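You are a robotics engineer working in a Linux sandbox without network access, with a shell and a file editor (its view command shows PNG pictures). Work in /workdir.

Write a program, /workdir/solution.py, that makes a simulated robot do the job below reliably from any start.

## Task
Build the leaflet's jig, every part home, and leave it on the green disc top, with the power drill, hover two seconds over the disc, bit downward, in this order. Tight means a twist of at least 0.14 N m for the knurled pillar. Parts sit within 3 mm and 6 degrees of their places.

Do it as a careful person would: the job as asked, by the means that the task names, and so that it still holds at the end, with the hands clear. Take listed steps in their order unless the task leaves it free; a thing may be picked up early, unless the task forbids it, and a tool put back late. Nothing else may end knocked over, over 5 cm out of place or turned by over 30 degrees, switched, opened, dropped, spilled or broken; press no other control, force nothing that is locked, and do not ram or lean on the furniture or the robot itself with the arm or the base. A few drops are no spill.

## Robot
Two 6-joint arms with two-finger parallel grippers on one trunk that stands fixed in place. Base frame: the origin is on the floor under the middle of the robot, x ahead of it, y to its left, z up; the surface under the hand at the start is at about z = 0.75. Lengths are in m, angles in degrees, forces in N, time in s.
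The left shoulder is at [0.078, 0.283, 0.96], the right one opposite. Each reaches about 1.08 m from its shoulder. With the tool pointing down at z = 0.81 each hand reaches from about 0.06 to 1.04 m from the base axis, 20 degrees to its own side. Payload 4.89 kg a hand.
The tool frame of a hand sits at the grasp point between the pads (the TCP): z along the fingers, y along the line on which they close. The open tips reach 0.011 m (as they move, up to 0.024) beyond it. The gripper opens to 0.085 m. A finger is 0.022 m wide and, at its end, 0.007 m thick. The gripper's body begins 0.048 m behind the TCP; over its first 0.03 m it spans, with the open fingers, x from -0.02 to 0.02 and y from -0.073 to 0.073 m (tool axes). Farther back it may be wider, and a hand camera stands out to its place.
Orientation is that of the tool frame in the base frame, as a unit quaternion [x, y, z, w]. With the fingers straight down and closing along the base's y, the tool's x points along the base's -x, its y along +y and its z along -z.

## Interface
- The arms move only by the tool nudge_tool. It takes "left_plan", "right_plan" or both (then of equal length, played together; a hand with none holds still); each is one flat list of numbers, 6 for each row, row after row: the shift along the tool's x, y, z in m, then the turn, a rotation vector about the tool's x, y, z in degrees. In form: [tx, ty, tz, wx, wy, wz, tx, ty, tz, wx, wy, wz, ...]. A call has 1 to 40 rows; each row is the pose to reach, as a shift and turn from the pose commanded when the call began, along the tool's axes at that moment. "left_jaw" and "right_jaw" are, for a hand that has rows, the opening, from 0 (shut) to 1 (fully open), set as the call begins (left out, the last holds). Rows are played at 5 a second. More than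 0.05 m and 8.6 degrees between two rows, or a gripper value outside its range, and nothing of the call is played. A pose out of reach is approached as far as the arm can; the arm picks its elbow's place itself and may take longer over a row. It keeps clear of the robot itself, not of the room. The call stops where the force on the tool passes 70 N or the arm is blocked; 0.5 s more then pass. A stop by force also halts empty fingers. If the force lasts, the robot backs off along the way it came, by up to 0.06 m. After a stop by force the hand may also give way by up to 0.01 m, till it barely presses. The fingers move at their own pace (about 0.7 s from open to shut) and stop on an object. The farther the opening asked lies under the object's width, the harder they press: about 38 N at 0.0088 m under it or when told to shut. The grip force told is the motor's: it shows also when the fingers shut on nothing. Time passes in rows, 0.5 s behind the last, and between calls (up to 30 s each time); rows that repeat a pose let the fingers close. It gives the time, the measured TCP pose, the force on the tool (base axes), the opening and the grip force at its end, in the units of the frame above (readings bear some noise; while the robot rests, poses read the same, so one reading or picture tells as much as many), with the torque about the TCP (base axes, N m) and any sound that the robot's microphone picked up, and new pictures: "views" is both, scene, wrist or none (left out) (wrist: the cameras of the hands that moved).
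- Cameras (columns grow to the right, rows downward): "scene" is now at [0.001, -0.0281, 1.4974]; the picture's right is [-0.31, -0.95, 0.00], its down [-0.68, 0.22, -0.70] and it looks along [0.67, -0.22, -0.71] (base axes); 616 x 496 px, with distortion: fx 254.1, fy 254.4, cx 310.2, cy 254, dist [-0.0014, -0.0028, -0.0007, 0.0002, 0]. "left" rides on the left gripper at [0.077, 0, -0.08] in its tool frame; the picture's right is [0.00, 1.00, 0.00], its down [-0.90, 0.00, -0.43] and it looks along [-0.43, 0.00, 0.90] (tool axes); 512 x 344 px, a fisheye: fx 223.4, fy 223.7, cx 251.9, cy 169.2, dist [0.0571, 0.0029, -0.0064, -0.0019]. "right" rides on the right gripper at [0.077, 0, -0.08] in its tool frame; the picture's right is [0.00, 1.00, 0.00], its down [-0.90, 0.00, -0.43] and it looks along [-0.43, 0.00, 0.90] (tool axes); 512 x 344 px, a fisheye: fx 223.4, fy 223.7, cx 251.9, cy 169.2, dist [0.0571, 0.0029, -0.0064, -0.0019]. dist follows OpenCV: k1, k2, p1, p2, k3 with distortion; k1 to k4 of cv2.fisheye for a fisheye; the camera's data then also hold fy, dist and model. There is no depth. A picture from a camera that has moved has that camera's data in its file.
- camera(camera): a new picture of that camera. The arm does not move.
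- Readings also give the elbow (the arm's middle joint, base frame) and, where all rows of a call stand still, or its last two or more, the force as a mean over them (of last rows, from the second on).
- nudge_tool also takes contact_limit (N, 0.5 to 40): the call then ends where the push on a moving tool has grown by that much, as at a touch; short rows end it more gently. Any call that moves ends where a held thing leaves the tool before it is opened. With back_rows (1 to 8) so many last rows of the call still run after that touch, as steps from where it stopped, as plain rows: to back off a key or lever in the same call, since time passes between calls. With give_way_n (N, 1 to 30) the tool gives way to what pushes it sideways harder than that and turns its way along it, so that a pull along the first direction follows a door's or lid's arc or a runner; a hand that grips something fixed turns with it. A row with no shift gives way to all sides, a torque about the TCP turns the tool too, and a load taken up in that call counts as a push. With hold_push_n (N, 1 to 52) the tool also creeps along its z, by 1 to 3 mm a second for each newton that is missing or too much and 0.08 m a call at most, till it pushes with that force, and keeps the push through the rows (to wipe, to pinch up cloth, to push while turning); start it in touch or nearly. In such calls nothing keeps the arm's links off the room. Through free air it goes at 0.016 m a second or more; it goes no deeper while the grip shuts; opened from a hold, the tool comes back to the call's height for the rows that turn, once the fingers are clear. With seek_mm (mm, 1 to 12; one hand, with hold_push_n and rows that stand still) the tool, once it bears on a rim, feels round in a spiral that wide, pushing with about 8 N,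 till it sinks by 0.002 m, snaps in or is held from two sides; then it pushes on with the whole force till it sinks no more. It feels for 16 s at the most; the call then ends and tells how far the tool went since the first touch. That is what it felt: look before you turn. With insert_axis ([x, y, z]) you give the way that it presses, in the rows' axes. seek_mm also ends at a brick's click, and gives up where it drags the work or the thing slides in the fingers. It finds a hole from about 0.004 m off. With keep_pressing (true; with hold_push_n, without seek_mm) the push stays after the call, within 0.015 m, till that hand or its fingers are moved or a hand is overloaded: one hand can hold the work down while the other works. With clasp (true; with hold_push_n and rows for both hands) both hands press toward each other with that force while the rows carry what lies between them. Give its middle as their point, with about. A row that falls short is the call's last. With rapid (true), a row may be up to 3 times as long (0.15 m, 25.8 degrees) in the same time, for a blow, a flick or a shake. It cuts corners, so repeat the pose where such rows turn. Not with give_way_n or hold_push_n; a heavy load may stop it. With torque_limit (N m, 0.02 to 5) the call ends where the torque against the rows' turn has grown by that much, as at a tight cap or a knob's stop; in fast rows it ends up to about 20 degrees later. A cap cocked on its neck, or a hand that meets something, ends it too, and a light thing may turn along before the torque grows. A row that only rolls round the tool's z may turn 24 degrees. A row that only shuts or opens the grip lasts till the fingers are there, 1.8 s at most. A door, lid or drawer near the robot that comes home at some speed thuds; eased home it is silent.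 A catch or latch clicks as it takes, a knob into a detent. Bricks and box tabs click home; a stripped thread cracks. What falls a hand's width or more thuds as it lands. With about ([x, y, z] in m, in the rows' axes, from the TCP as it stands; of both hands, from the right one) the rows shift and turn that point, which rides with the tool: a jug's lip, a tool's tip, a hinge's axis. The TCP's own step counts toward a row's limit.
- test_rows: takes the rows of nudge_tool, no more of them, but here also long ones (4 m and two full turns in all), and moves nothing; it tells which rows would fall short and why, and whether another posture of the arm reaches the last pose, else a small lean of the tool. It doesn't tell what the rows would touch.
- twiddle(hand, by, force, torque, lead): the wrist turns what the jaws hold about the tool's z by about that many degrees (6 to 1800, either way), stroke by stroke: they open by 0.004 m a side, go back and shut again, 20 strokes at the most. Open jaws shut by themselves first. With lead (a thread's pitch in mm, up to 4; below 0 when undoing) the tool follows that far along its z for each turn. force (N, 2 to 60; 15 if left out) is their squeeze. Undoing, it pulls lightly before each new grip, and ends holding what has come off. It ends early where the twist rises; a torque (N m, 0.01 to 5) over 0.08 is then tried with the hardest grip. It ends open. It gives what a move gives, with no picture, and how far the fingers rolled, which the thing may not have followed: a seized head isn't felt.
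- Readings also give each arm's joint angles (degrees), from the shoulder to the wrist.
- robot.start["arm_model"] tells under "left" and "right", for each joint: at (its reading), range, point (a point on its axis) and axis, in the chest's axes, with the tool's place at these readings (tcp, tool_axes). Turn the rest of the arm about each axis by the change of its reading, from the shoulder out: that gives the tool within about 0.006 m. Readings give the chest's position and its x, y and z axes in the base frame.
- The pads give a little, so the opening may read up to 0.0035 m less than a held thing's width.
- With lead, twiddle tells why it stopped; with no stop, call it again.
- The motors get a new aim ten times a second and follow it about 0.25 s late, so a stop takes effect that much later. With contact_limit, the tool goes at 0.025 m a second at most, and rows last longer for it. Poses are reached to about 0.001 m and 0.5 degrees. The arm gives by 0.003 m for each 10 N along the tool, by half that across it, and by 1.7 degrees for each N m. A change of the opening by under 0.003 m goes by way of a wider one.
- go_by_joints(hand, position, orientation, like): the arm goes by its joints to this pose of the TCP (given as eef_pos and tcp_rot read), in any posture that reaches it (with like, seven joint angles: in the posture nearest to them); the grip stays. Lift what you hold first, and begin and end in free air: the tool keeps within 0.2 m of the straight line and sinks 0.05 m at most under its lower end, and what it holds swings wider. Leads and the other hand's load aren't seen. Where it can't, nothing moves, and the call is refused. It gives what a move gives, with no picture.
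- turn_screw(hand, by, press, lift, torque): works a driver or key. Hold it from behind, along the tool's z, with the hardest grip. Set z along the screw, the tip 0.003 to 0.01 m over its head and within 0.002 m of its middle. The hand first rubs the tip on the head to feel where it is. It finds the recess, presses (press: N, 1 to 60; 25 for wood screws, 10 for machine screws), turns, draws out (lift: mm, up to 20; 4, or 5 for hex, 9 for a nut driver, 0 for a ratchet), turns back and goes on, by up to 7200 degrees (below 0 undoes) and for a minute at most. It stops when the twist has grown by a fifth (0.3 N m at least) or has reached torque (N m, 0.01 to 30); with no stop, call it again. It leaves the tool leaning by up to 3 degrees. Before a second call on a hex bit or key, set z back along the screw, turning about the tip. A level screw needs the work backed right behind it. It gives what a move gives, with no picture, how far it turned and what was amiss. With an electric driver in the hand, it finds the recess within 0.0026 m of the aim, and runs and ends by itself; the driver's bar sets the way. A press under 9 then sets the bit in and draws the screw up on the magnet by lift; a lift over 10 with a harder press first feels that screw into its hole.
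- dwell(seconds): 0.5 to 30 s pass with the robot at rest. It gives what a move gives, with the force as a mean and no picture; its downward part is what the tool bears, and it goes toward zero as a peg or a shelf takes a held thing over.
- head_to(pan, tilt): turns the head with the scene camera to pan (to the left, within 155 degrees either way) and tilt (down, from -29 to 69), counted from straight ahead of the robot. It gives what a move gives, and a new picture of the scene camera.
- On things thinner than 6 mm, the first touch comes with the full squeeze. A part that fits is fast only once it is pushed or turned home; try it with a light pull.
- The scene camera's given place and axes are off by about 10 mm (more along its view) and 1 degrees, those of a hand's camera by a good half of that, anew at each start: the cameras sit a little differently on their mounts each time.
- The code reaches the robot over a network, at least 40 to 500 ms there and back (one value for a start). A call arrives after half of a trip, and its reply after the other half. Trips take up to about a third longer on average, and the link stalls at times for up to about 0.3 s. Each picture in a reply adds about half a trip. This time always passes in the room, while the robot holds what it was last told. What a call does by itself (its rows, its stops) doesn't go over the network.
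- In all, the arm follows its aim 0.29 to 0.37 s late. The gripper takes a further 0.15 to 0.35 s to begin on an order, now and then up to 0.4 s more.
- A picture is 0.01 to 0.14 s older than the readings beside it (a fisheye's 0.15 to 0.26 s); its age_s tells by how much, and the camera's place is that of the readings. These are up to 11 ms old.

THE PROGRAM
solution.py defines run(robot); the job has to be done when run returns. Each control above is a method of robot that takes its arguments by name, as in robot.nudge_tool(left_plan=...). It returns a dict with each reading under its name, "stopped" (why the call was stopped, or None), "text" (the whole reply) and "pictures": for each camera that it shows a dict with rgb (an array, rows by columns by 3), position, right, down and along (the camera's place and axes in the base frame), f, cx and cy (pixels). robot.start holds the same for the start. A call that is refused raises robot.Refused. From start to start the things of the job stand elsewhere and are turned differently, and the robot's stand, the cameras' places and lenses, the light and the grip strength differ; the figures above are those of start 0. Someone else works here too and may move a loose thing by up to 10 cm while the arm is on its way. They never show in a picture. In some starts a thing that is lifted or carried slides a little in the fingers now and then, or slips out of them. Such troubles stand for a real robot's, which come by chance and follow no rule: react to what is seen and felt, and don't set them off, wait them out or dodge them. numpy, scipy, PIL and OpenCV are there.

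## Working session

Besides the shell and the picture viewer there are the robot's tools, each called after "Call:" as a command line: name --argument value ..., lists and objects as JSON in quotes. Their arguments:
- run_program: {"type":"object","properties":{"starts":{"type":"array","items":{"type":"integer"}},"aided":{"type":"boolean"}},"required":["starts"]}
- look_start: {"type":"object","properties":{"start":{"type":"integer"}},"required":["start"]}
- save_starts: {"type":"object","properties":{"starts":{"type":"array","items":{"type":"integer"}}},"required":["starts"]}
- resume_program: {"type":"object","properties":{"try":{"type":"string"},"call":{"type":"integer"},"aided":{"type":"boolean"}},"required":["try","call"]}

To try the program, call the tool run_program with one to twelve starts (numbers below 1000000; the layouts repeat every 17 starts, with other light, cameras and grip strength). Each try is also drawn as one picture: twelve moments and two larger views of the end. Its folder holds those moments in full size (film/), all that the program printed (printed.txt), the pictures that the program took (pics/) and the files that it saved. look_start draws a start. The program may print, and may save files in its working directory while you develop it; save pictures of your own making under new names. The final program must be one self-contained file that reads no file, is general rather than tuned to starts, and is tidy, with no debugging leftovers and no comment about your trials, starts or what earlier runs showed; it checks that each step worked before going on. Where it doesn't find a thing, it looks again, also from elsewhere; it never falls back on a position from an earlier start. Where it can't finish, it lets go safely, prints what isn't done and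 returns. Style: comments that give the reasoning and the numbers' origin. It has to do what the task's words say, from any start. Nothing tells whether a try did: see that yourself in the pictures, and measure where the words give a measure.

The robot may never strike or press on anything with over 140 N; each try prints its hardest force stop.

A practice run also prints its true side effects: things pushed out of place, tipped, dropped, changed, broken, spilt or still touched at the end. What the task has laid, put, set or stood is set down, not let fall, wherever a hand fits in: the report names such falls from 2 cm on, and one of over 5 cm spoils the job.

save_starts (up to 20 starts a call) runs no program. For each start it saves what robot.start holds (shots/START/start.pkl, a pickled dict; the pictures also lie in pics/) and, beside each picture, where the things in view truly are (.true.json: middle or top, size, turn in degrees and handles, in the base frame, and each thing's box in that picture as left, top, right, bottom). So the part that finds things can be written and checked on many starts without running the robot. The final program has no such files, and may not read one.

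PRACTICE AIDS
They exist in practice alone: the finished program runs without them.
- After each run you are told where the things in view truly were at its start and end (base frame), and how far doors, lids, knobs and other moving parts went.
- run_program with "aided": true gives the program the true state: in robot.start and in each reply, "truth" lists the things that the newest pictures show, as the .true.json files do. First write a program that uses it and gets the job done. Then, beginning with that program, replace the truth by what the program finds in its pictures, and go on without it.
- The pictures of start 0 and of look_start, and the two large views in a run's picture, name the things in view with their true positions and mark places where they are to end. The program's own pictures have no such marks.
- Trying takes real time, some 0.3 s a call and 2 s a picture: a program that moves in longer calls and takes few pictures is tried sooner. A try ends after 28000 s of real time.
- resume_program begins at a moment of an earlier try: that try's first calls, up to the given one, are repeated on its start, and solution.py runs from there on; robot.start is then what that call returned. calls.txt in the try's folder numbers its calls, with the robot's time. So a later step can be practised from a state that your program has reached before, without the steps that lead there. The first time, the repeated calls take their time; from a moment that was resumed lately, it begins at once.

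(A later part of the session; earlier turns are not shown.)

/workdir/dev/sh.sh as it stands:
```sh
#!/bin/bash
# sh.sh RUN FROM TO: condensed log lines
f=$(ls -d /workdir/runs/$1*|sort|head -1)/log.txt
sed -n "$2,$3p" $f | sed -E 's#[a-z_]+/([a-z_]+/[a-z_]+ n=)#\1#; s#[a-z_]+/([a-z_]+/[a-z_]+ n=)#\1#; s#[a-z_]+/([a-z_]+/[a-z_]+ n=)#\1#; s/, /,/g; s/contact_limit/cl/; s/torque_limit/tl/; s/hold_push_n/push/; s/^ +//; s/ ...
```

```bash
cd /workdir && W=200 dev/sh.sh 034_start65 296 545
```

```text
479.5 l grasp/rest n=3 0.008 p=[0.653,0.3299,0.7962] yaw=-240.0 lean=45.3 F=[-0.1,-0.2,0.2] w=0.0249 g=32.3 
481.2 l carry_low/go n=3  p=[0.6538,0.3297,0.8097] yaw=-240.1 lean=45.2 F=[-0.3,0.4,-0.9] w=0.0249 g=32.1 
483.8 l carry_low/go n=20 {'cl': 4} p=[0.6573,0.3254,0.8198] yaw=-239.9 lean=18.4 F=[1.1,-2.5,10.3] w=0.009 g=2.5 ["row 9: touch
485.2 l check/rest n=3  p=[0.6572,0.326,0.8198] yaw=-239.9 lean=18.4 F=[1.6,-1.0,8.9] w=0.0086 g=2.0 
487.7 l let_go/rest n=3 0.038 p=[0.6571,0.3261,0.8197] yaw=-239.9 lean=18.3 F=[-0.0,-0.1,0.1] w=0.0378 g=0.0 
!!!! fit pillar: the pillar 1 slipped out of the fingers
488.9 l withdraw/go n=2  p=[0.6556,0.3288,0.825] yaw=-239.9 lean=17.9 F=[-0.3,0.2,0.5] w=0.0378 g=0.0 
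(v 53) TRUE pillar [0.656,0.328,0.782] yaw 29.0 tilt 90
TRUE pillar [0.812,0.321,0.794] yaw 152.0 tilt 0
match_plate [0.7305,0.2578,0.782] -89.9 [0.88,0.36,0.38,0.88]
(v 54) match_plate [0.8087,0.2567,0.784] -91.6 [0.73,0.42,0.34,0.61]
(v 55 56 57 58 59) fit_part [0.6558,0.3251,0.7826] tilt 78 az 120 [0.33,0.33] 
(v 60) score approach_part 0.34
531.7 l approach_part/go n=3  p=[0.6393,0.352,0.8219] yaw=-240.2 lean=38.4 F=[0.8,-0.2,-0.5] w=0.0379 g=0.0 
534.8 l feel/go n=12 {'cl': 6} p=[0.6496,0.3367,0.7987] yaw=-240.2 lean=38.4 F=[0.6,-0.1,-0.8] w=0.0379 g=0.0 
536.6 l grasp/rest n=3 0.008 p=[0.6495,0.337,0.7978] yaw=-240.2 lean=38.4 F=[-0.1,0.2,0.4] w=0.0243 g=31.5 
538.2 l carry_low/go n=3  p=[0.6496,0.337,0.8108] yaw=-240.2 lean=38.4 F=[-0.3,0.3,-1.3] w=0.0243 g=31.7 
543.0 l carry_low/go n=20 {'cl': 4} p=[0.6635,0.3127,0.8116] yaw=-239.9 lean=35.4 F=[0.0,-0.3,-0.8] w=0.0243 g=31.6 
544.1 l carry_low/go n=2 {'cl': 4} p=[0.6646,0.3115,0.8101] yaw=-239.9 lean=38.9 F=[0.3,0.3,-1.0] w=0.0243 g=31.3 
545.2 l set_down/go n=2  p=[0.6636,0.312,0.8102] yaw=-239.9 lean=38.8 F=[0.5,0.5,-1.3] w=0.0243 g=32.0 
546.7 l feel/go n=7 {'cl': 3} p=[0.664,0.3121,0.8052] yaw=-239.9 lean=38.8 F=[0.8,-1.2,1.3] w=0.0243 g=31.9 ["row 4: touch
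548.3 l let_go/rest n=3 0.038 p=[0.664,0.3121,0.8052] yaw=-239.9 lean=38.8 F=[-0.0,0.1,0.1] w=0.0374 g=0.0 
549.9 l stand_up/go n=4  p=[0.6789,0.2846,0.8423] yaw=-240.0 lean=39.1 F=[-0.3,-1.0,0.6] w=0.0374 g=0.0 
(v 61) TRUE pillar [0.642,0.349,0.783] yaw 46.0 tilt 116
(v 62) fit_part [0.642,0.3456,0.7809] tilt 104 az 123 [0.24,0.43] 
(v 63) score approach_part 0.42
576.3 l approach_part/go n=3  p=[0.6205,0.3793,0.8124] yaw=-237.3 lean=51.6 F=[0.1,0.4,-0.3] w=0.0384 g=0.1 
579.5 l feel/go n=12 {'cl': 6} p=[0.6335,0.3594,0.7928] yaw=-237.3 lean=51.6 F=[-0.2,0.6,0.5] w=0.0384 g=0.2 
581.4 l grasp/rest n=3 0.008 p=[0.6336,0.3597,0.7933] yaw=-237.3 lean=52.0 F=[0.6,0.2,1.2] w=0.0244 g=32.3 
583.1 l carry_low/go n=3  p=[0.6331,0.3583,0.808] yaw=-237.3 lean=51.9 F=[0.8,-0.7,-0.7] w=0.0244 g=31.5 
587.9 l carry_low/go n=20 {'cl': 4} p=[0.6574,0.3232,0.8167] yaw=-260.7 lean=0.5 F=[-0.5,0.1,-0.9] w=0.0244 g=32.0 
592.7 l carry_low/go n=20 {'cl': 4} p=[0.6514,0.3131,0.8101] yaw=59.8 lean=37.3 F=[-0.2,-0.9,-0.6] w=0.0244 g=31.6 
594.5 l carry_low/go n=5 {'cl': 4} p=[0.65,0.3093,0.808] yaw=60.0 lean=52.0 F=[-0.2,-0.4,-0.1] w=0.0244 g=32.2 
595.7 l set_down/go n=2  p=[0.6497,0.3084,0.8076] yaw=60.0 lean=52.0 F=[0.2,-0.3,-0.9] w=0.0244 g=31.6 
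597.2 l feel/go n=8 {'cl': 3} p=[0.6501,0.3083,0.8019] yaw=60.0 lean=52.0 F=[-0.6,0.8,1.0] w=0.0244 g=32.1 ["row 5: touch
599.0 l let_go/rest n=3 0.038 p=[0.6491,0.3085,0.802] yaw=60.0 lean=52.0 F=[-0.1,-0.1,-0.2] w=0.0386 g=0.0 
600.6 l stand_up/go n=4  p=[0.6297,0.2743,0.8323] yaw=60.0 lean=52.0 F=[0.3,-0.2,-0.3] w=0.0386 g=0.1 
(v 64) TRUE pillar [0.665,0.351,0.783] yaw 7.0 tilt 116
(v 65) fit_part [0.6628,0.3452,0.7847] tilt 123 az 69 [0.24,0.26] 
(v 66) score approach_part 0.25
621.7 l approach_part/go n=3  p=[0.6681,0.3588,0.8322] yaw=68.7 lean=16.7 F=[-0.4,-0.3,0.3] w=0.0377 g=0.0 
624.7 l feel/go n=11 {'cl': 6} p=[0.6646,0.3504,0.803] yaw=68.7 lean=16.7 F=[0.2,0.5,0.4] w=0.0377 g=0.0 
626.5 l grasp/rest n=3 0.008 p=[0.6646,0.3504,0.8031] yaw=68.7 lean=16.7 F=[-0.1,-0.2,0.0] w=0.0246 g=31.6 
628.1 l carry_low/go n=3  p=[0.6647,0.3503,0.8139] yaw=68.7 lean=16.7 F=[-0.4,0.3,-1.5] w=0.0246 g=31.5 
633.1 l carry_low/go n=20 {'cl': 4} p=[0.6586,0.3212,0.816] yaw=-240.1 lean=6.8 F=[-1.0,-0.2,-1.0] w=0.0246 g=31.7 
634.7 l carry_low/go n=4 {'cl': 4} p=[0.66,0.3171,0.8146] yaw=-240.2 lean=17.0 F=[0.3,-0.1,-1.4] w=0.0246 g=31.8 
635.8 l set_down/go n=2  p=[0.6603,0.3182,0.8147] yaw=-240.2 lean=17.0 F=[-0.3,-0.6,-2.0] w=0.0246 g=31.8 
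637.9 l feel/go n=10 {'cl': 3} p=[0.6606,0.3177,0.8002] yaw=-240.2 lean=17.0 F=[-0.6,-0.2,0.7] w=0.0246 g=31.9 ["row 7: touch
639.7 l let_go/rest n=3 0.038 p=[0.6597,0.3177,0.8001] yaw=-240.2 lean=17.0 F=[0.1,-0.1,-0.0] w=0.0373 g=0.0 
641.2 l stand_up/go n=4  p=[0.6664,0.3052,0.8483] yaw=-240.2 lean=17.0 F=[-1.1,-0.7,-0.3] w=0.0373 g=0.1 
(v 67) TRUE pillar [0.652,0.329,0.783] yaw 30.0 tilt 90
TRUE pillar [0.812,0.321,0.794] yaw 152.0 tilt 0
(v 68) fit_part [0.6512,0.325,0.7839] tilt 84 az 120 [0.34,0.33] 
(v 69) score approach_part 0.32
666.4 l approach_part/go n=3  p=[0.635,0.3536,0.8217] yaw=-240.2 lean=42.1 F=[-0.8,0.1,0.4] w=0.0378 g=0.1 
669.6 l feel/go n=12 {'cl': 6} p=[0.6438,0.3376,0.7987] yaw=-240.2 lean=42.1 F=[0.0,0.7,0.7] w=0.0378 g=0.0 
671.3 l grasp/rest n=3 0.008 p=[0.6438,0.3376,0.7988] yaw=-240.2 lean=42.1 F=[-0.1,-0.1,0.5] w=0.0249 g=31.7 
672.8 l carry_low/go n=3  p=[0.6443,0.3371,0.8109] yaw=-240.2 lean=42.1 F=[0.3,-0.3,-1.3] w=0.0249 g=32.0 
677.6 l carry_low/go n=20 {'cl': 4} p=[0.6626,0.314,0.8123] yaw=-239.8 lean=30.7 F=[0.4,-0.2,-0.1] w=0.0249 g=32.1 
679.2 l carry_low/go n=4 {'cl': 4} p=[0.6646,0.3112,0.809] yaw=-239.9 lean=42.1 F=[-0.1,0.6,-0.6] w=0.0249 g=31.9 
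680.5 l set_down/go n=2  p=[0.6646,0.3109,0.8094] yaw=-239.8 lean=41.9 F=[-0.5,-0.5,-0.3] w=0.0249 g=31.5 
681.9 l feel/go n=7 {'cl': 3} p=[0.6642,0.3101,0.8044] yaw=-239.9 lean=42.1 F=[-1.6,0.4,1.2] w=0.0249 g=31.9 ["row 4: touch
683.7 l let_go/rest n=3 0.038 p=[0.6642,0.3101,0.8044] yaw=-239.8 lean=42.0 F=[0.0,0.2,0.0] w=0.0376 g=0.0 
685.2 l stand_up/go n=4  p=[0.6814,0.2833,0.8426] yaw=-239.9 lean=42.1 F=[0.0,-0.9,-0.2] w=0.0376 g=0.0 
(v 70) TRUE pillar [0.658,0.321,0.791] yaw -31.0 tilt 0
(v 71) fit_part [0.6564,0.3194,0.7885] tilt 0 az 0 [0.53,0.3] 
!!!! fit pillar: the pillar 1 does not stand
(v 72) match_plate [0.7304,0.2579,0.782] -89.8 [0.88,0.34,0.36,0.88]
(v 73) match_plate [0.8091,0.2567,0.784] -91.6 [0.74,0.41,0.36,0.74]
(v 74 75 76 77 78) fit_part [0.6564,0.3195,0.7885] tilt 0 az 0 [0.51,0.3] 
(v 79) score approach_part 0.30
733.1 l approach_part/go n=2  p=[0.6561,0.3199,0.8362] yaw=-0.1 lean=0.0 F=[-0.1,0.3,-0.3] w=0.0464 g=0.1 
736.1 l feel/go n=11 {'cl': 6} p=[0.6567,0.3199,0.8076] yaw=-0.1 lean=0.0 F=[0.0,0.6,0.8] w=0.0464 g=0.0 
737.8 l grasp/rest n=3 0.016 p=[0.6567,0.3198,0.8078] yaw=-0.1 lean=0.0 F=[-0.1,-0.2,0.1] w=0.0248 g=27.7 
739.2 l carry_low/go n=2  p=[0.6556,0.3198,0.8147] yaw=-0.1 lean=0.0 F=[0.3,-0.2,-1.3] w=0.0248 g=26.8 
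743.9 l carry_low/go n=20 {'cl': 4} p=[0.7243,0.2629,0.8283] yaw=-20.4 lean=0.3 F=[0.5,-0.6,0.6] w=0.0152 g=0.0 ['row 13: the held thing left the tool
745.3 l check/rest n=3  p=[0.7245,0.2628,0.8283] yaw=-20.3 lean=0.3 F=[0.0,-0.1,-0.4] w=0.0152 g=0.1 
747.2 l let_go/rest n=3 0.046 p=[0.7245,0.2628,0.8283] yaw=-20.3 lean=0.3 F=[-0.0,-0.1,0.1] w=0.0464 g=0.1 
!!!! fit pillar: the pillar 1 slipped out of the fingers
748.4 l withdraw/go n=2  p=[0.7247,0.2626,0.8382] yaw=-20.3 lean=0.4 F=[-0.6,-0.3,0.0] w=0.0464 g=0.1 
(v 80) TRUE pillar [0.673,0.281,0.783] yaw -118.0 tilt 116
match_plate [0.7304,0.2575,0.782] -89.9 [0.88,0.36,0.36,0.88]
(v 81) match_plate [0.8093,0.257,0.784] -91.6 [0.76,0.41,0.36,0.76]
(v 82 83 84 85 86) fit_part [0.6655,0.2804,0.7885] tilt 0 az 0 [0.22,0.21] 
(v 87) score approach_part 0.22
782.0 l approach_part/go n=2  p=[0.6644,0.2797,0.8374] yaw=-0.1 lean=0.3 F=[0.3,0.2,-0.7] w=0.0463 g=0.0 
785.1 l feel/go n=12 {'cl': 6} p=[0.6646,0.2799,0.8059] yaw=-0.1 lean=0.3 F=[0.2,-0.5,0.1] w=0.0463 g=0.0 
787.1 l grasp/rest n=3 0.016 p=[0.6646,0.2799,0.8061] yaw=-0.1 lean=0.2 F=[0.1,0.0,0.2] w=0.025 g=26.6 
788.5 l carry_low/go n=2  p=[0.6644,0.2805,0.8129] yaw=-0.1 lean=0.3 F=[-0.2,0.0,-2.0] w=0.025 g=26.6 
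795.8 l carry_low/go n=20 {'cl': 4} p=[0.8007,0.1998,0.8287] yaw=-42.7 lean=0.4 F=[0.7,-0.6,-1.2] w=0.025 g=27.1 
797.0 l carry_low/go n=2 {'cl': 4} p=[0.808,0.1954,0.8297] yaw=-44.7 lean=0.4 F=[0.5,0.6,-1.3] w=0.025 g=26.3 
(v 88) TRUE pillar [0.814,0.19,0.806] yaw -163.0 tilt 115
TRUE pillar [0.812,0.321,0.794] yaw 152.0 tilt 0
match_plate [0.8092,0.2574,0.784] -91.5 [0.45,0.23,0.26,0.45]
798.5 l enter/go n=2  p=[0.8069,0.196,0.8298] yaw=-44.7 lean=0.4 F=[0.0,1.0,-0.6] w=0.025 g=26.5 
800.3 l feel/go n=8 {'cl': 4} p=[0.8072,0.1958,0.82] yaw=-44.7 lean=0.4 F=[0.9,0.0,0.9] w=0.025 g=26.9 ["row 6: touch
817.7 l enter/rest n=4 {'push': 6,'seek_mm': 4} p=[0.8071,0.1957,0.8197] yaw=-45.4 lean=0.3 F=[-0.3,-0.1,5.2] w=0.025 g=26.5 ['the left tool went since the first touch: [0.0,0.0001,-0.0002]']
!!!! fit pillar: the pillar 1 did not go in
819.2 l put_back/go n=4  p=[0.8082,0.1975,0.8367] yaw=-44.9 lean=0.1 F=[0.1,-0.4,-0.9] w=0.025 g=26.7 
823.8 l put_back/go n=19  p=[0.6714,0.2753,0.8247] yaw=-1.8 lean=0.3 F=[-0.7,0.1,-0.7] w=0.025 g=27.2 
825.0 l set_down/go n=2  p=[0.6643,0.2796,0.824] yaw=0.3 lean=0.3 F=[-0.6,-0.5,-1.2] w=0.025 g=26.7 
827.3 l feel/go n=11 {'cl': 3} p=[0.6643,0.2796,0.8059] yaw=0.3 lean=0.3 F=[0.7,-0.4,1.2] w=0.025 g=26.1 ["row 8: touch
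829.1 l let_go/rest n=3 0.046 p=[0.6633,0.2799,0.8059] yaw=0.3 lean=0.2 F=[0.1,0.0,-0.0] w=0.0466 g=0.0 
830.6 l withdraw/go n=4  p=[0.6629,0.2788,0.8566] yaw=0.3 lean=0.2 F=[0.3,-0.8,0.3] w=0.0466 g=0.0 
(v 89) TRUE pillar [0.671,0.281,0.783] yaw -120.0 tilt 115
match_plate [0.7303,0.2575,0.782] -89.9 [0.88,0.34,0.36,0.88]
(v 90) match_plate [0.8094,0.2567,0.784] -91.5 [0.74,0.41,0.34,0.74]
(v 91 92 93 94 95) fit_part [0.6712,0.2778,0.7775] tilt 0 az 0 [0.18,0.22] 
(v 96) score approach_part 0.25
863.6 l approach_part/go n=2  p=[0.671,0.2776,0.8256] yaw=0.1 lean=0.3 F=[-0.3,-0.1,-0.4] w=0.0462 g=0.1 
866.5 l feel/go n=11 {'cl': 6} p=[0.6715,0.2776,0.7958] yaw=0.1 lean=0.3 F=[-0.1,-0.9,-0.1] w=0.0462 g=0.1 
868.3 l grasp/rest n=3 0.016 p=[0.6715,0.2777,0.7959] yaw=0.1 lean=0.3 F=[0.3,0.1,0.2] w=0.0245 g=25.9 
869.9 l carry_low/go n=3  p=[0.6719,0.2773,0.8138] yaw=0.1 lean=0.3 F=[0.0,0.3,-0.9] w=0.0245 g=25.4 
877.0 l carry_low/go n=20 {'cl': 4} p=[0.7996,0.1991,0.8318] yaw=-42.8 lean=0.2 F=[1.0,-0.6,-1.1] w=0.0245 g=25.6 
878.3 l carry_low/go n=2 {'cl': 4} p=[0.8075,0.1947,0.8306] yaw=-44.9 lean=0.2 F=[-0.7,-0.4,-0.9] w=0.0245 g=25.8 
(v 97) TRUE pillar [0.807,0.196,0.815] yaw -169.0 tilt 117
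match_plate [0.809,0.2574,0.784] -91.5 [0.42,0.2,0.26,0.42]
879.9 l enter/go n=2  p=[0.8084,0.1945,0.8304] yaw=-44.9 lean=0.2 F=[-0.2,0.4,-0.4] w=0.0245 g=25.3 
882.1 l feel/go n=8 {'cl': 4} p=[0.808,0.1938,0.8122] yaw=-44.9 lean=0.3 F=[-0.4,0.3,0.6] w=0.0245 g=25.5 ["row 8: touch
883.9 l let_go/rest n=3 0.037 p=[0.808,0.1938,0.8123] yaw=-44.9 lean=0.2 F=[0.1,0.2,-0.0] w=0.0372 g=0.1 
886.5 l fit_pillar/go n=9  p=[0.8086,0.1938,0.8134] yaw=15.1 lean=0.2 F=[0.3,0.9,0.6] w=0.0378 g=0.5 
887.6 l screw/go n=2  p=[0.808,0.1935,0.8126] yaw=14.9 lean=0.2 F=[-0.2,2.5,1.8] w=0.0378 g=0.8 
890.8 l screw/stroke n=10 0.0{'tl': 0.1} p=[0.8093,0.192,0.8119] yaw=-149.9 lean=0.3 F=[2.7,-3.4,3.7] w=0.0271 g=31.6 
894.0 l screw/stroke n=10 0.036 p=[0.8077,0.1931,0.8115] yaw=15.3 lean=0.2 F=[-0.2,-0.8,0.7] w=0.0358 g=0.2 
895.2 l screw/go n=2  p=[0.8079,0.1941,0.811] yaw=15.1 lean=0.2 F=[-0.3,-0.3,0.6] w=0.0358 g=0.2 
898.5 l screw/stroke n=10 0.0{'tl': 0.1} p=[0.8072,0.1945,0.8095] yaw=-150.1 lean=0.1 F=[0.1,-0.5,0.6] w=0.0001 g=24.4 
900.5 l fit_pillar/rest n=3 0.04 p=[0.8073,0.1945,0.8096] yaw=-149.9 lean=0.0 F=[0.1,0.1,0.1] w=0.04 g=0.1 
902.0 l fit_pillar/go n=4  p=[0.8059,0.1958,0.8541] yaw=-149.9 lean=0.0 F=[0.2,-0.5,-0.1] w=0.04 g=0.0 
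!!!! fit pillar: the pillar is not between the fingers
903.2 l withdraw/go n=2  p=[0.806,0.1959,0.8637] yaw=-149.9 lean=0.0 F=[0.8,-0.7,0.3] w=0.04 g=0.1 
(v 98) TRUE jig base [0.81,0.259,0.777] yaw -91.0 tilt 0
TRUE pillar [1.163,0.348,0.763] yaw -153.0 tilt 90
TRUE pillar [0.812,0.321,0.794] yaw 152.0 tilt 0
match_plate [0.7303,0.2578,0.782] -89.9 [0.9,0.36,0.38,0.9]
```

```bash
cd /workdir && cat dev/vw.py; cat src/20_find.py
```

```text
exec(open('/workdir/dev/data.py').read())
def views(run):
    d=sorted(glob.glob(f"/workdir/runs/{run}*"))[0]; L=pickle.load(open(d+'/views.pkl','rb'))
    return [View(l['pic'],l['mount'],l['balance'],l['width']) for l in L],L
def bgr(v): return v.raw[...,::-1].astype(np.uint8)
if __name__=='__main__' and len(sys.argv)>2:
    V,L=views(sys.argv[1]); idx=[int(a) for a in sys.argv[4:]]
    mont([bgr(V[i]) for i in idx],'/workdir/pics/m.png',int(sys.argv[2]),float(sys.argv[3]))


# ---------------------------------------------------------------- board, disc and drill

def spot_board(views, near):
    """The wooden board's pose, or None. It is nearly square, so its yaw counts within a quarter turn."""
    grid = level_grid(near, (0.3, 0.3), BOARD_Z, 0.002)
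    for middle, yaw, length, width in rectangles(views, "wood", grid, 5):  # the grate's bars glint in its colour
        if abs(length - BOARD_SIZE[1]) < 0.025 and abs(width - BOARD_SIZE[0]) < 0.025:
            return Pose(middle, wrap(yaw, 90))
    return None


def white_balance(view, board):
    """Channel gains that give the board the colour which it has under a neutral cast."""
    rgb, seen = view.sample(level_grid(board.place, (0.1, 0.1), BOARD_Z, 0.004))
    wood = np.median(rgb[seen & is_colour("wood", rgb)] / view.balance, axis=0)
    return np.array([1.14, 1.0, 0.76]) * wood[1] / wood


def spot_disc(views):
    """The middle of the disc's top face and the share of its rim that shows there.

    The face is bluer than the green shoulder round it, by 0.05 in the logarithm of blue over green.
    """
    step = 0.004
    grid = level_grid((0.75, -0.3), (0.65, 0.75), DISC_Z, step)
    votes = np.zeros(grid.shape[:2])
    angles = range(0, 360, 4)
    for view in views:
        rgb, seen = view.sample(grid)
        rgb = ndimage.gaussian_filter(rgb, (1, 1, 0))
        seen = ndimage.binary_erosion(seen & (rgb[..., 1] > 60), iterations=3)
        slope = np.stack(np.gradient(np.log((rgb[..., 2] + 4) / (rgb[..., 1] + 4))), -1) * seen[..., None]
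        size = np.linalg.norm(slope, axis=-1) + 1e-9
        for out in (heading(a)[:2] for a in angles):
            rim = np.minimum(size / 0.01, 1) * (slope @ out < -0.9 * size)
            votes += ndimage.shift(rim, np.round(-out * DISC_TOP_RADIUS / step), order=0)
    best = np.unravel_index(ndimage.gaussian_filter(votes, 1).argmax(), votes.shape)
    return grid[best], votes[best] / len(angles) / len(views)


def orange_marks(view):
    """The orange patches of a picture: (ray, solid angle)."""
    mask = is_colour("switch", view.raw * view.balance) * view.free()
    mask = cv2.morphologyEx(mask, cv2.MORPH_CLOSE, np.ones((3, 3), np.uint8))
    _, _, stats, middles = cv2.connectedComponentsWithStats(mask)
    return [(view.ray(m), s[cv2.CC_STAT_AREA] / view.focal[0] ** 2) for s, m in zip(stats[1:], middles[1:])]


def shows_mark(view, point):
    """Whether a switch of the drill shows within 0.01 of a point; the fingers pass it with 0.012 to spare."""
    line = point - view.place
    return any(np.linalg.norm(np.cross(ray, line)) < 0.01 and size * (line @ line) > 30e-6  # larger than grain
               for ray, size in orange_marks(view))


def spot_drill(views, floor):
    """The standing drill's pose (foot under its handle, heading of its bit) from its orange marks, or None.

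    The leaflet and the bridge show orange too, so both marks must be at their heights in two pictures.
    """
    rays = [(view.place, *mark) for view in views for mark in orange_marks(view)]
    marks = []
    for _, _, height in DRILL_MARKS:
        points = []
        for place, ray, size in rays:
            way = (floor + height - place[2]) / min(ray[2], -1e-6)
            if 0.05 < way < 0.7 and 80e-6 < size * way ** 2 < 900e-6:  # the marks show 150 to 750 square mm
                points.append(place + way * ray)
        groups = [[q for q in points if apart(p, q) < 0.008] for p in points]
        marks.append([(np.median(g, axis=0), len(g)) for g in groups if len(g) > 1])
    spacing = DRILL_MARKS[1][0] - DRILL_MARKS[0][0]
    pairs = [(m + n, switch, release) for (switch, m), (release, n) in itertools.product(*marks)
             if abs(apart(switch, release) - spacing) < 0.008]
    if not pairs:
        return None
    _, switch, release = max(pairs, key=lambda pair: pair[0])
    yaw = bearing(release - switch)
    return Pose(at(switch - heading(yaw) * DRILL_MARKS[0][0], floor), yaw)


# ---------------------------------------------------------------- pillars and bushes

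PART_SHOWS = 0.08  # a part scores 0.2 to 0.7 in a near picture; where there is none, the score stays near zero
CUBE = np.array(list(itertools.product(range(-2, 3), repeat=3)))  # steps to try round a place
# Points of a round screen across the line of sight, a little larger than any part.
SCREEN = np.array([p for p in itertools.product(np.arange(-0.0275, 0.028, 0.0025), repeat=2) if np.hypot(*p) < 0.028])


def likeness(part, rgb):
    """0 to 1. Steel is the one neutral colour here: the floor under the grate is teal, the board warm."""
    if part.name == "bush":
        return is_colour("bush", rgb).astype(float)
    r, g, b = (rgb[..., i] + 4 for i in range(3))
    return np.exp(-(np.log(r / b) / 0.2) ** 2 - (np.log(g * g / r / b) / 0.2) ** 2) * np.clip(g / 20 - 1.3, 0, 1)


def spot_parts(views, part, grid, known):
    """Places where a part may be, the likeliest first: round patches of its colour with none round them.

    `known` are balls round other things; what shows there belongs to them.
    """
    radius = np.hypot(*np.mgrid[-16:17, -16:17]) * (grid[1, 0, 0] - grid[0, 0, 0])
    inside, ring = radius < 0.011, (radius > 0.018) & (radius < 0.024)
    total, count = 0, 0.3  # what only one picture shows counts for less
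    for view in views:
        rgb, seen = view.sample(grid)
        rays, lines = view.place - grid, view.place - known[:, :3]
        rays /= np.linalg.norm(rays, axis=-1, keepdims=True)
        # Seen from more than 40 degrees aside, the grate's bars look like steel.
        seen = ndimage.minimum_filter(seen, 21) & (rays[..., 2] > 0.75)
        seen &= np.all(rays @ lines.T < np.sqrt((lines ** 2).sum(1) - (known[:, 3] + 0.01) ** 2), -1)
        score = cv2.filter2D(likeness(part, rgb), -1, inside / inside.sum() - 1.5 * ring / ring.sum())
        total, count = total + ndimage.maximum_filter(score, 11) * seen, count + seen  # its height is not yet known
    score = ndimage.gaussian_filter(total / count, 2)
    peaks = np.argwhere((score == ndimage.maximum_filter(score, 21)) & (score > 0.15))
    return [grid[i, j] for i, j in sorted(peaks, key=lambda p: -score[p[0], p[1]])]


def pierced(part, axis, points, toward, ways):
    """Whether a line from each point (counted from the part's middle) runs through the part."""
    spots = points[:, None] + ways[:, None] * toward
    along = spots @ axis
    off = (spots ** 2).sum(-1) - along ** 2
    return np.any([(abs(along + part.middle - (low + high) / 2) < (high - low) / 2) & (off < (0.97 * radius) ** 2)
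                   for low, high, radius in part.steps], (0, 2))


def part_edges(part, axis, toward):
    """Points and tangents of the rims and flanks that show from a direction."""
    side = unit(np.cross(axis, toward) + 1e-6)
    front = np.cross(side, axis)
    rows = []
    for low, high, radius in part.steps:
        angles = np.linspace(0, 2 * np.pi, round(radius * 2400), endpoint=False)[:, None]
        out, round_ = np.cos(angles) * side + np.sin(angles) * front, np.cos(angles) * front - np.sin(angles) * side
        rows += [np.hstack([axis * (h - part.middle) + radius * out, round_]) for h in (low, high)]
        heights = np.arange(low + 0.001, high, 0.002 / max(axis @ np.cross(toward, side), 0.05))
        rows += [[*(axis * (h - part.middle) + r * side), *axis] for h in heights for r in (-radius, radius)]
    rows = np.vstack(rows)
    rows = rows[~pierced(part, axis, rows[:, :3], toward, np.arange(0.001, 0.03, 0.002))]
    return rows[:, :3], rows[:, 3:]


class PartSight:
    """Scores a pose of a part in one picture: contrast along its edges, times its colour within over that round it."""

    def __init__(self, view, part):
        self.view, self.part = view, part
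        rgb = view.raw * view.balance
        seen = view.free().astype(np.float32)
        slopes = np.gradient(np.log(ndimage.gaussian_filter(rgb, (0.6, 0.6, 0)) + 15), axis=(1, 0))
        self.slopes = [(slope * seen[..., None]).astype(np.float32) for slope in slopes]
        self.colour = np.dstack([likeness(part, rgb) * seen, seen]).astype(np.float32)

    def scores(self, lie, shifts):
        view, (middle, axis) = self.view, lie
        toward = unit(view.place - middle)
        moves = view.project(middle + shifts) - view.project(middle)

        def read(image, pixels):
            return cv2.remap(image, (pixels[:, None] + moves).astype(np.float32), None, cv2.INTER_LINEAR)

        points, tangents = part_edges(self.part, axis, toward)
        pixels = view.project(middle + points)
        along = view.project(middle + points + 1e-4 * tangents) - pixels
        along = (along / np.linalg.norm(along, axis=1, keepdims=True)).astype(np.float32)[..., None, None]
        slope = read(self.slopes[0], pixels) * along[:, 1] - read(self.slopes[1], pixels) * along[:, 0]
        edges = np.tanh(np.sqrt(np.einsum("ijk,ijk->ij", slope, slope)) / 0.25).mean(0)
        side = unit(np.cross(axis, toward) + 1e-6)
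        screen = SCREEN @ np.array([side, np.cross(side, toward)])
        covered = pierced(self.part, axis, screen, toward, np.arange(-0.02, 0.021, 0.002))
        colour = read(self.colour, view.project(middle + screen))
        inside, outside = colour[covered].mean(0), colour[~covered].mean(0)
        return edges * np.maximum(inside[:, 0] / (inside[:, 1] + 0.05) - outside[:, 0] / (outside[:, 1] + 0.05), 0)


def extent(part, axis, way=-UP):
    """How far the part reaches from its middle in a direction; downward, if none is given."""
    return max(radius * np.linalg.norm(np.cross(axis, way)) + (h - part.middle) * (axis @ way)
               for low, high, radius in part.steps for h in (low, high))


def resting(part, near, floors):
    """Two kinds of lies: on one of the heights `floors`, and with the foot in a hole there, upright or cocked."""
    def lies(body, floors, tilts):
        axes = [turn("z", yaw) @ turn("y", tilt) @ UP
                for tilt in tilts for yaw in range(0, 360, 24 if tilt % 180 else 360)]
        return [Lie(at(near, floor + extent(body, axis)), axis) for floor in floors for axis in axes]

    sunk = lies(part._replace(steps=part.steps[1:]), [floor for floor in floors if floor > TABLE_Z], (0, 15, 35))
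    on_thread = lies(part, [floor - THREAD_DEPTH for floor in floors if floor > BOARD_Z and part is PILLAR], (0,))
    return lies(part, floors, part.tilts), sunk + on_thread


def fit_part(views, part, kinds, reach):
    """Fits a part from the best lies of each kind, shifted by up to `reach`. Returns its lie and each view's score."""
    sights = [PartSight(view, part) for view in views]

    def ranked(lies, shifts):
        found = []
        for lie in lies:
            scores = np.mean([sight.scores(lie, shifts) for sight in sights], 0)
            found.append((scores.max(), Lie(lie.middle + shifts[scores.argmax()], lie.axis)))
        return sorted(found, key=lambda pair: -pair[0])

    def refined(lie):
        standing = abs(lie.axis[2]) > 0.999
        for swing, step in ((0.2, 0.001), (0.1, 0.0007), (0.1, 0.0005), (0.05, 0.0003)):
            side = unit(np.cross(lie.axis, UP) + 1e-6)
            swings = [(0, 0)] if standing else itertools.product((-swing, 0, swing), repeat=2)
            axes = [unit(lie.axis + a * side + b * np.cross(side, lie.axis)) for a, b in swings]
            score, lie = ranked([Lie(lie.middle, axis) for axis in axes], CUBE * step)[0]
        return score * (1.1 if standing else 1), lie  # two more unknowns fit any picture a little better

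    shifts = level_grid((0, 0), (reach, reach), 0, 0.0015).reshape(-1, 3)
    starts = [lie for lies in kinds for n, (_, lie) in enumerate(ranked(lies, shifts)) if n < 3 or lie.axis[2] > 0.999]
    _, lie = max(map(refined, starts), key=lambda pair: pair[0])
    scores = [sight.scores(lie, np.zeros((1, 3)))[0] for sight in sights]
    if lie.axis[2] > 0.999:  # the pictures give the height within 0.003; what it stands on gives it better
        heights = [other.middle[2] for other in starts if other.axis[2] > 0.999]
        lie = Lie(at(lie.middle, min(heights, key=lambda z: abs(z - lie.middle[2]))), UP)
    return lie, scores
```

```bash
cd /workdir && cat src/00_head.py src/36_jig.py
```

```text
"""Builds the leaflet's drill jig, leaves it on the green disc and hovers the drill over the disc.

The leaflet reads "screw tight, click bushes in": (1) the blue base, (2) two knurled pillars into its
outer holes, (3) the orange bridge over their pins, (4) two brass bushes into the bridge.

The left hand builds the jig on the board, the right hand serves the disc, which lies beyond the left
arm's reach. The jig and the drill pass from one hand to the other by being set down between them.
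All places come from the pictures of this run. Sizes of the things and of the gripper were measured in
calibrated hand-camera pictures. Lengths are in m, angles in degrees, forces in N.
"""
import itertools
from collections import namedtuple

import cv2
import numpy as np
from scipy import ndimage
from scipy.spatial.transform import Rotation

UP = np.array([0.0, 0.0, 1.0])
DOWN = np.array([[-1.0, 0, 0], [0, 1, 0], [0, 0, -1]])  # fingers down, camera on the robot's side

# Heights: the table is at 0.75 by the robot's description; every set-down still feels for its support.
TABLE_Z = 0.75
BOARD_Z = TABLE_Z + 0.02
BOARD_SIZE = (0.24, 0.26)
DISC_Z = TABLE_Z + 0.247
DISC_TOP_RADIUS, DISC_RADIUS = 0.262, 0.336

# holes: (place along the plate, radius). channel: the colour channel in which the plate is bright.
Plate = namedtuple("Plate", "name length width thick holes channel")
BASE = Plate("base", 0.176, 0.054, 0.014, ((-0.062, 0.0042), (-0.022, 0.0069), (0.022, 0.0069), (0.062, 0.0042)), 2)
BRIDGE = Plate("bridge", 0.160, 0.040, 0.012, ((-0.062, 0.0064), (-0.022, 0.0081), (0.022, 0.0081), (0.062, 0.0064)), 0)

# Turned parts as stacked cylinders from the foot up: (bottom, top, radius). The second one is gripped, and the
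# part's middle is that one's. tilts: from upright, at which it can lie on two of its rims or lean on something.
Turned = namedtuple("Turned", "name steps middle tilts")
PILLAR = Turned("pillar", ((0.0, 0.011, 0.004), (0.011, 0.026, 0.0125), (0.026, 0.042, 0.0056)), 0.0185,
                (0, 52, 90, 116))
BUSH = Turned("bush", ((0.0, 0.012, 0.0076), (0.012, 0.024, 0.012)), 0.018, (0, 40, 71, 90, 120, 150, 180))
THREAD_DEPTH = 0.006  # a pillar drops this far into the base before its thread bears
TIGHT = 0.14  # N m, by the task
BRIDGE_UP = 0.027  # from the base's top to the bridge's in the finished jig: knurl and bridge

# The drill in its own axes: x along the bit from the handle's middle, z up from its foot.
DRILL_MARKS = ((0.017, 0.0, 0.2317), (0.078, 0.0, 0.0357))  # orange: speed switch, battery release
DRILL_TRIGGER = np.array([0.034, 0.0, 0.152])  # orange too
DRILL_TIP = np.array([0.22, 0.0, 0.198])
DRILL_HEAD = np.array([0.026, 0.0, 0.198])  # on the bit's axis, over the centre of mass
DRILL_HANDLE = np.array([-0.004, 0.0, 0.1])  # a finger here stays 0.01 under the trigger
HEAD_WIDTH, HANDLE_DEPTH = 0.06, 0.046
HANDLE_SLANT = 7  # the handle leans toward the chuck; pads that don't match that would tip the drill

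# Shapes to keep clear of, as rounded boxes in the thing's own axes: (middle, half sizes, rounding).
DRILL_SHAPE = (((0.018, 0, 0.026), (0.049, 0.028, 0.016), 0.01), ((0, 0, 0.11), (0.012, 0, 0.06), 0.02),
               ((0, 0, 0.198), (0.06, 0, 0), 0.034), ((0.1, 0, 0.198), (0.03, 0, 0), 0.026),
               ((0.18, 0, 0.198), (0.04, 0, 0), 0.005))
BOARD_SHAPE = (((0, 0, -0.01), (BOARD_SIZE[0] / 2, BOARD_SIZE[1] / 2, 0.01), 0),)
PART_SHAPE = {PILLAR: (((0, 0, 0.003), (0, 0, 0.006), 0.015),),  # about the middle, and wide enough for any tilt
              BUSH: (((0, 0, -0.003), (0, 0, 0), 0.015),)}
PLATE_SHAPE = {p: (((0, 0, -p.thick / 2), (p.length / 2, p.width / 2, p.thick / 2), 0),) for p in (BASE, BRIDGE)}

# The gripper, by the robot's description. Shut on these parts its tips reach 0.024 beyond the TCP.
OPENING = 0.085
TIPS = 0.024
CAMERA_AT = np.array([0.077, 0.0, -0.08])
CAMERA_ALONG = np.array([-0.43, 0.0, 0.903])
GIVE = 0.0003  # of the arm along the tool, for each newton

# Of a thing that stands: a plate's place is the middle of its top face, any other thing's lies at its foot.
Pose = namedtuple("Pose", "place yaw")
Lie = namedtuple("Lie", "middle axis")  # of a turned part; the axis points from its foot to its top


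class Trouble(Exception):
    """A step did not work."""


def turn(axis, degrees):
    """The rotation about "z" or "y"."""
    c, s, _ = heading(degrees)
    return np.array([[c, -s, 0], [s, c, 0], [0, 0, 1]] if axis == "z" else [[c, 0, s], [0, 1, 0], [-s, 0, c]])


def heading(degrees):
    return np.array([np.cos(np.radians(degrees)), np.sin(np.radians(degrees)), 0.0])


def bearing(v):
    return float(np.degrees(np.arctan2(v[1], v[0])))


def wrap(degrees, period=360.0):
    return (degrees + period / 2) % period - period / 2


def unit(v):
    return v / np.linalg.norm(v)


def tilt_of(axis):
    return float(np.degrees(np.arccos(np.clip(axis[2], -1, 1))))


def at(place, z):
    """The same place at another height."""
    return np.array([place[0], place[1], z])


def apart(a, b):
    """Level distance."""
    return float(np.hypot(a[0] - b[0], a[1] - b[1]))


def tool(yaw=0.0, lean=0.0):
    """Tool axes: fingers down, leant by `lean` toward the heading `yaw`, the camera on the side behind."""
    return turn("z", yaw) @ turn("y", -lean) @ DOWN


def within(pose, point):
    """A point given in a thing's own axes."""
    return pose.place + turn("z", pose.yaw) @ point


def covers(pose, size, points):
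    """Whether points lie over or under a thing of this length and width."""
    return np.all(abs((points - pose.place) @ turn("z", pose.yaw))[..., :2] < np.divide(size, 2), -1)


def raised(goal, height):
    return goal[0] + UP * height, goal[1]


def backed(goal, distance):
    """The tool pose drawn back along the fingers."""
    return goal[0] - goal[1][:, 2] * distance, goal[1]


def finger_reach(width):
    """How far the tips reach beyond the TCP: they move on an arc, from 0.011 when open."""
    return TIPS + 0.001 - 0.014 * (width / OPENING) ** 2




# ---------------------------------------------------------------- ways to hold the jig's parts

STROKE = 165  # degrees a stroke: within the last joint's range, and the camera stays off the drill's side
SPARE = 0.016  # the fingers open this much wider than a plate
LEANS = (0, 10, 20)  # of the hand that takes the jig to the disc: leaning gains reach


def grip_height(part):
    """Of the TCP over the part's foot: the tips end 0.002 over the gripped step's lower edge."""
    return part.steps[1][0] + 0.002 + TIPS


def plan_part_grip(arm, part, lie, skip):
    """The clearest grip from above on a standing part, and the opening for it; or None."""
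    place = lie.middle + UP * (grip_height(part) - part.middle)
    for opening in (0.046, 0.034):
        def gap(yaw):
            return min(arm.gap([(place + UP * 0.05, tool(yaw)), (place, tool(yaw))], opening, skip), 0.015)
        yaw = max((0, -30, 30, -60, 60, -90, 90), key=gap)
        if gap(yaw) > 0.002:
            return (place, tool(yaw)), opening
    return None


def fingertips(point, axes):
    """A grip with the tips 0.004 past the point, so that at any lean they stay within 0.012 under it."""
    return point - axes[:, 2] * (TIPS - 0.004), axes


def ways_to_move(part, lie):
    """Fingertip grips, the best first: (grip, width, the hand's yaw and flip, the lean, height and yaws to end at).

    The hand leans toward the part's foot to take it and the other way to stand it, by about half of the tilt
    each time. Where that can't be done at once, the part is first laid on its side, across the arm's line.
    """
    tilt = tilt_of(lie.axis)
    yaws = [bearing(-lie.axis)] if 9 < tilt < 171 else range(0, 360, 45)
    point = lie.middle + UP * max(0.0125 - extent(part, lie.axis), 0)
    for spin, (end, height, ends), off, flip, yaw in itertools.product(
            (0, 14, -14), ((0, part.middle, range(0, 360, 30)), (90, 0.0125, (-60, 60))),
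            (0, 10, -10, 20, -20, 30, -30, 45, -45), (180, 0), yaws):
        if abs(tilt - end) / 2 + abs(off) < 66:  # the part is round, so the grip may be spun round its axis
            axes = Rotation.from_rotvec(lie.axis * spin, degrees=True).as_matrix() @ tool(yaw, (tilt - end) / 2 + off)
            yield (fingertips(point, axes @ turn("z", flip)), 2 * part.steps[1][2], yaw, flip,
                   (end - tilt) / 2 + off, height, ends)
    # With no room beside its flanks, it is taken by its ends or askew; the fingers then turn it as they shut.
    for lean, off, flip in itertools.product((0, 20, -20, 35, -35), (0, 15, -15, 30, -30, 45, -45, 60, -60, 75, -75),
                                             (0, 180)):
        line = heading(yaws[0] + off)
        ahead, behind = extent(part, lie.axis, line), extent(part, lie.axis, -line)
        between, yaw = point + line * (ahead - behind) / 2 - UP * 0.004 * (lean == 0), yaws[0] + off + 90
        yield (fingertips(between, tool(yaw, lean) @ turn("z", flip)), ahead + behind, yaw, flip,
               lean, extent(part, lie.axis) + between[2] - lie.middle[2], (150, 30))


def plan_righting(arm, part, lie, name, spots):
    """How to get a part onto one of the spots: (the grip, the goals from there on, the opening), or None.

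    The hand comes upright on its way to the spot, and turns only there.
    """
    def clear(*goals):
        return arm.gap(list(goals), width + spare, (name,), slack=0.006) > need

    for spare, need in ((0.013, 0.008), (0.007, 0.006)):  # the pictures place a part within 0.002
        for grip, width, yaw, flip, lean, height, ends in ways_to_move(part, lie):
            if not (clear(grip) and clear(backed(grip, 0.05), grip, raised(grip, 0.025))):
                continue
            for spot, end in itertools.product(spots, sorted(ends, key=lambda end: abs(wrap(end - yaw)))):
                way = [fingertips(spot + UP * z, tool(*pose) @ turn("z", flip))
                       for z, pose in ((0.04, (yaw, 0)), (0.04, (end, 0)), (height, (end, lean)))]
                if (clear(way[2]) and clear(raised(grip, 0.025), way[0])
                        and clear(*way[:2], raised(way[2], 0.025), way[2], backed(way[2], 0.05))):
                    return grip, way, width + spare
    return None


def plate_grip(plate, pose, yaw, lean=0):
    """Across the plate's middle, the tips 0.002 over its support."""
    c, s, _ = heading(lean)
    return pose.place + UP * (0.002 - plate.thick + finger_reach(plate.width) * c + 0.011 * s), tool(yaw, lean)


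def plan_plate_grip(arm, plate, pose, leans=(0,), turned=0.0):
    """The most upright clear grip as (yaw, lean), or None; if it can be, handy once the plate is `turned`."""
    skip = (plate.name, "board", "disc" if pose.place[2] > DISC_Z else "table")
    handy = arm.handy(pose.yaw + turned) - turned
    for lean, yaw in itertools.product(leans, (handy, handy + 180)):
        grip = plate_grip(plate, pose, yaw, lean)
        if arm.gap([backed(grip, 0.04), grip, raised(grip, 0.035)], plate.width + SPARE, skip, slack=0.008) > 0.01:
            return yaw, lean
    return None


def turning_over(pose, yaw):
    """Goals that turn the bridge end over end where it lies, from the grip to the last.

    Held 0.014 from one end, it is swung 20 degrees past upright. Then the other end bears on the board, and it
    pivots between the pads as the hand comes down on an arc round that end.
    """
    def goal(along, height, lean):
        axes = tool(yaw, lean)
        point = pose.place + heading(yaw) * along + UP * (height - BRIDGE.thick)
        return point - axes[:, 2] * (finger_reach(BRIDGE.width) - 0.004), axes

    half, lever = BRIDGE.length / 2, BRIDGE.length - 0.014
    ends = half - lever, lever * heading(70)[0] - half
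    up = [goal(np.interp(a, (0, 110), ends), 0.013 + lever * heading(a)[1], 50 - a) for a in range(0, 111, 10)]
    down = [goal(lever * heading(a)[0] - half, 0.005 + lever * heading(a)[1], min(10 - a, 0))
            for a in range(70, -1, -7)]
    return up + down


def plan_turning(arm, board):
    """The roomiest place on the board for that: (clearance, the bridge's pose, the goals)."""
    plans, skip = [], ("board", "table")
    for x, y, off, flip in itertools.product((-0.08, -0.06, -0.035, -0.02), (0.04, 0, -0.04), (0, 20, -20), (0, 180)):
        pose = Pose(within(board, (x, y, BRIDGE.thick)), arm.handy(board.yaw - 90 + off))
        way = turning_over(pose, pose.yaw + flip)
        gap = min(arm.gap([backed(way[0], 0.05)] + way, BRIDGE.width + SPARE, skip, np.zeros((0, 4)), 0.008),
                  arm.room.gap(balls_of(pose, PLATE_SHAPE[BRIDGE]), skip))
        plans.append((gap, pose, way))
    return max(plans, key=lambda plan: min(plan[0], 0.03))


def plan_strokes(arm, hole):
    """The clearest range for the wrist's strokes over a hole: (clearance, the yaw at which they begin).

    A loose pillar doesn't count: the one nearest to the base is taken first.
    """
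    def gap(yaw):
        goals = [(hole + UP * z, tool(yaw - STROKE * t)) for z, t in ((0.06, 0), (0.03, 0), (0.03, 0.5), (0.03, 1))]
        return min(arm.gap(goals, 0.036, ("base", "bridge", "board", "pillar 1", "pillar 2")), 0.03)
    return max(((gap(yaw), yaw) for yaw in (30, 45, 15, 60, 0, 75, 90)), key=lambda pair: pair[0])


def hole_of(plate, pose, index):
    return within(pose, (plate.holes[index][0], 0, 0))


def jig_shape(fitted, bridged):
    """Of the base with all that is on it."""
    pieces = [(PLATE_SHAPE[BASE], 0, 0)] + [(PLATE_SHAPE[BRIDGE], 0, BRIDGE_UP)] * bridged
    pieces += [(PART_SHAPE[part], BASE.holes[index][0], BRIDGE_UP * (part is BUSH) + part.middle - part.steps[0][1])
               for part, index in fitted]
    return [(np.add(middle, (x, 0, z)), half, rounding) for shape, x, z in pieces for middle, half, rounding in shape]


def plan_site(arm, base, board):
    """Where to build: where the base lies, unless the drill's bit hangs in the wrist's way there."""
    def gap(pose):
        return min(plan_strokes(arm, hole_of(BASE, pose, index))[0] for index in (0, 3))

    if gap(base) > 0.018:
        return base
    yaw = base.yaw + wrap(board.yaw + 90 - base.yaw, 180)
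    sites = [Pose(within(board, (x, y, BASE.thick)), yaw)
             for x in (0.075, 0.063, -0.06) for y in (0, 0.015, 0.03, 0.045, 0.06)]
    sites = [s for s in sites if arm.room.gap(balls_of(s, PLATE_SHAPE[BASE]), ("base", "board", "table")) > 0.018]
    return max([base] + sites, key=lambda s: min(gap(s), 0.025))


def disc_site(arm):
    """0.085 to the right of the middle, the jig is well on the top and 0.05 clear of the hovering bit."""
    along = bearing(arm.room.disc - arm.root)
    return Pose(arm.room.disc + 0.085 * heading(along - 90) + UP * BASE.thick, along)


def ease_of_delivery(arm, pose):
    """The clearance with which the arm takes the jig from a pose onto the disc, less for leaning; -1 if it can't."""
    style = plan_plate_grip(arm, BASE, pose, LEANS)
    if style is None:
        return -1.0
    grip, site, lean = plate_grip(BASE, pose, *style), disc_site(arm), style[1]
    body = BASE.width, ("base",), held(balls_of(pose, arm.room.things["base"][1]), *grip)
    start = raised(grip, 0.025)
    way = arm.way(start, raised(plate_grip(BASE, site, arm.handy(site.yaw), lean), 0.02), *body)
    return min(arm.gap([start] + way, *body), 0.018) - 2e-4 * lean if way else -1.0


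def plan_handover(left, right, board):
    """The best pose on the board for the left hand to set the jig down and the right hand to take it, or None."""
    best, most = None, 0.0
    for x, y in ((-0.04, -0.05), (-0.04, 0.0), (0.0, -0.05), (-0.04, 0.05)):
        place = within(board, (x, y, BASE.thick))
        pose = Pose(place, bearing(place - right.root) - 8)  # along the right arm, whose wrist steps aside
        if plan_plate_grip(left, BASE, pose) and (ease := ease_of_delivery(right, pose)) > most:
            best, most = pose, ease
    return best
```

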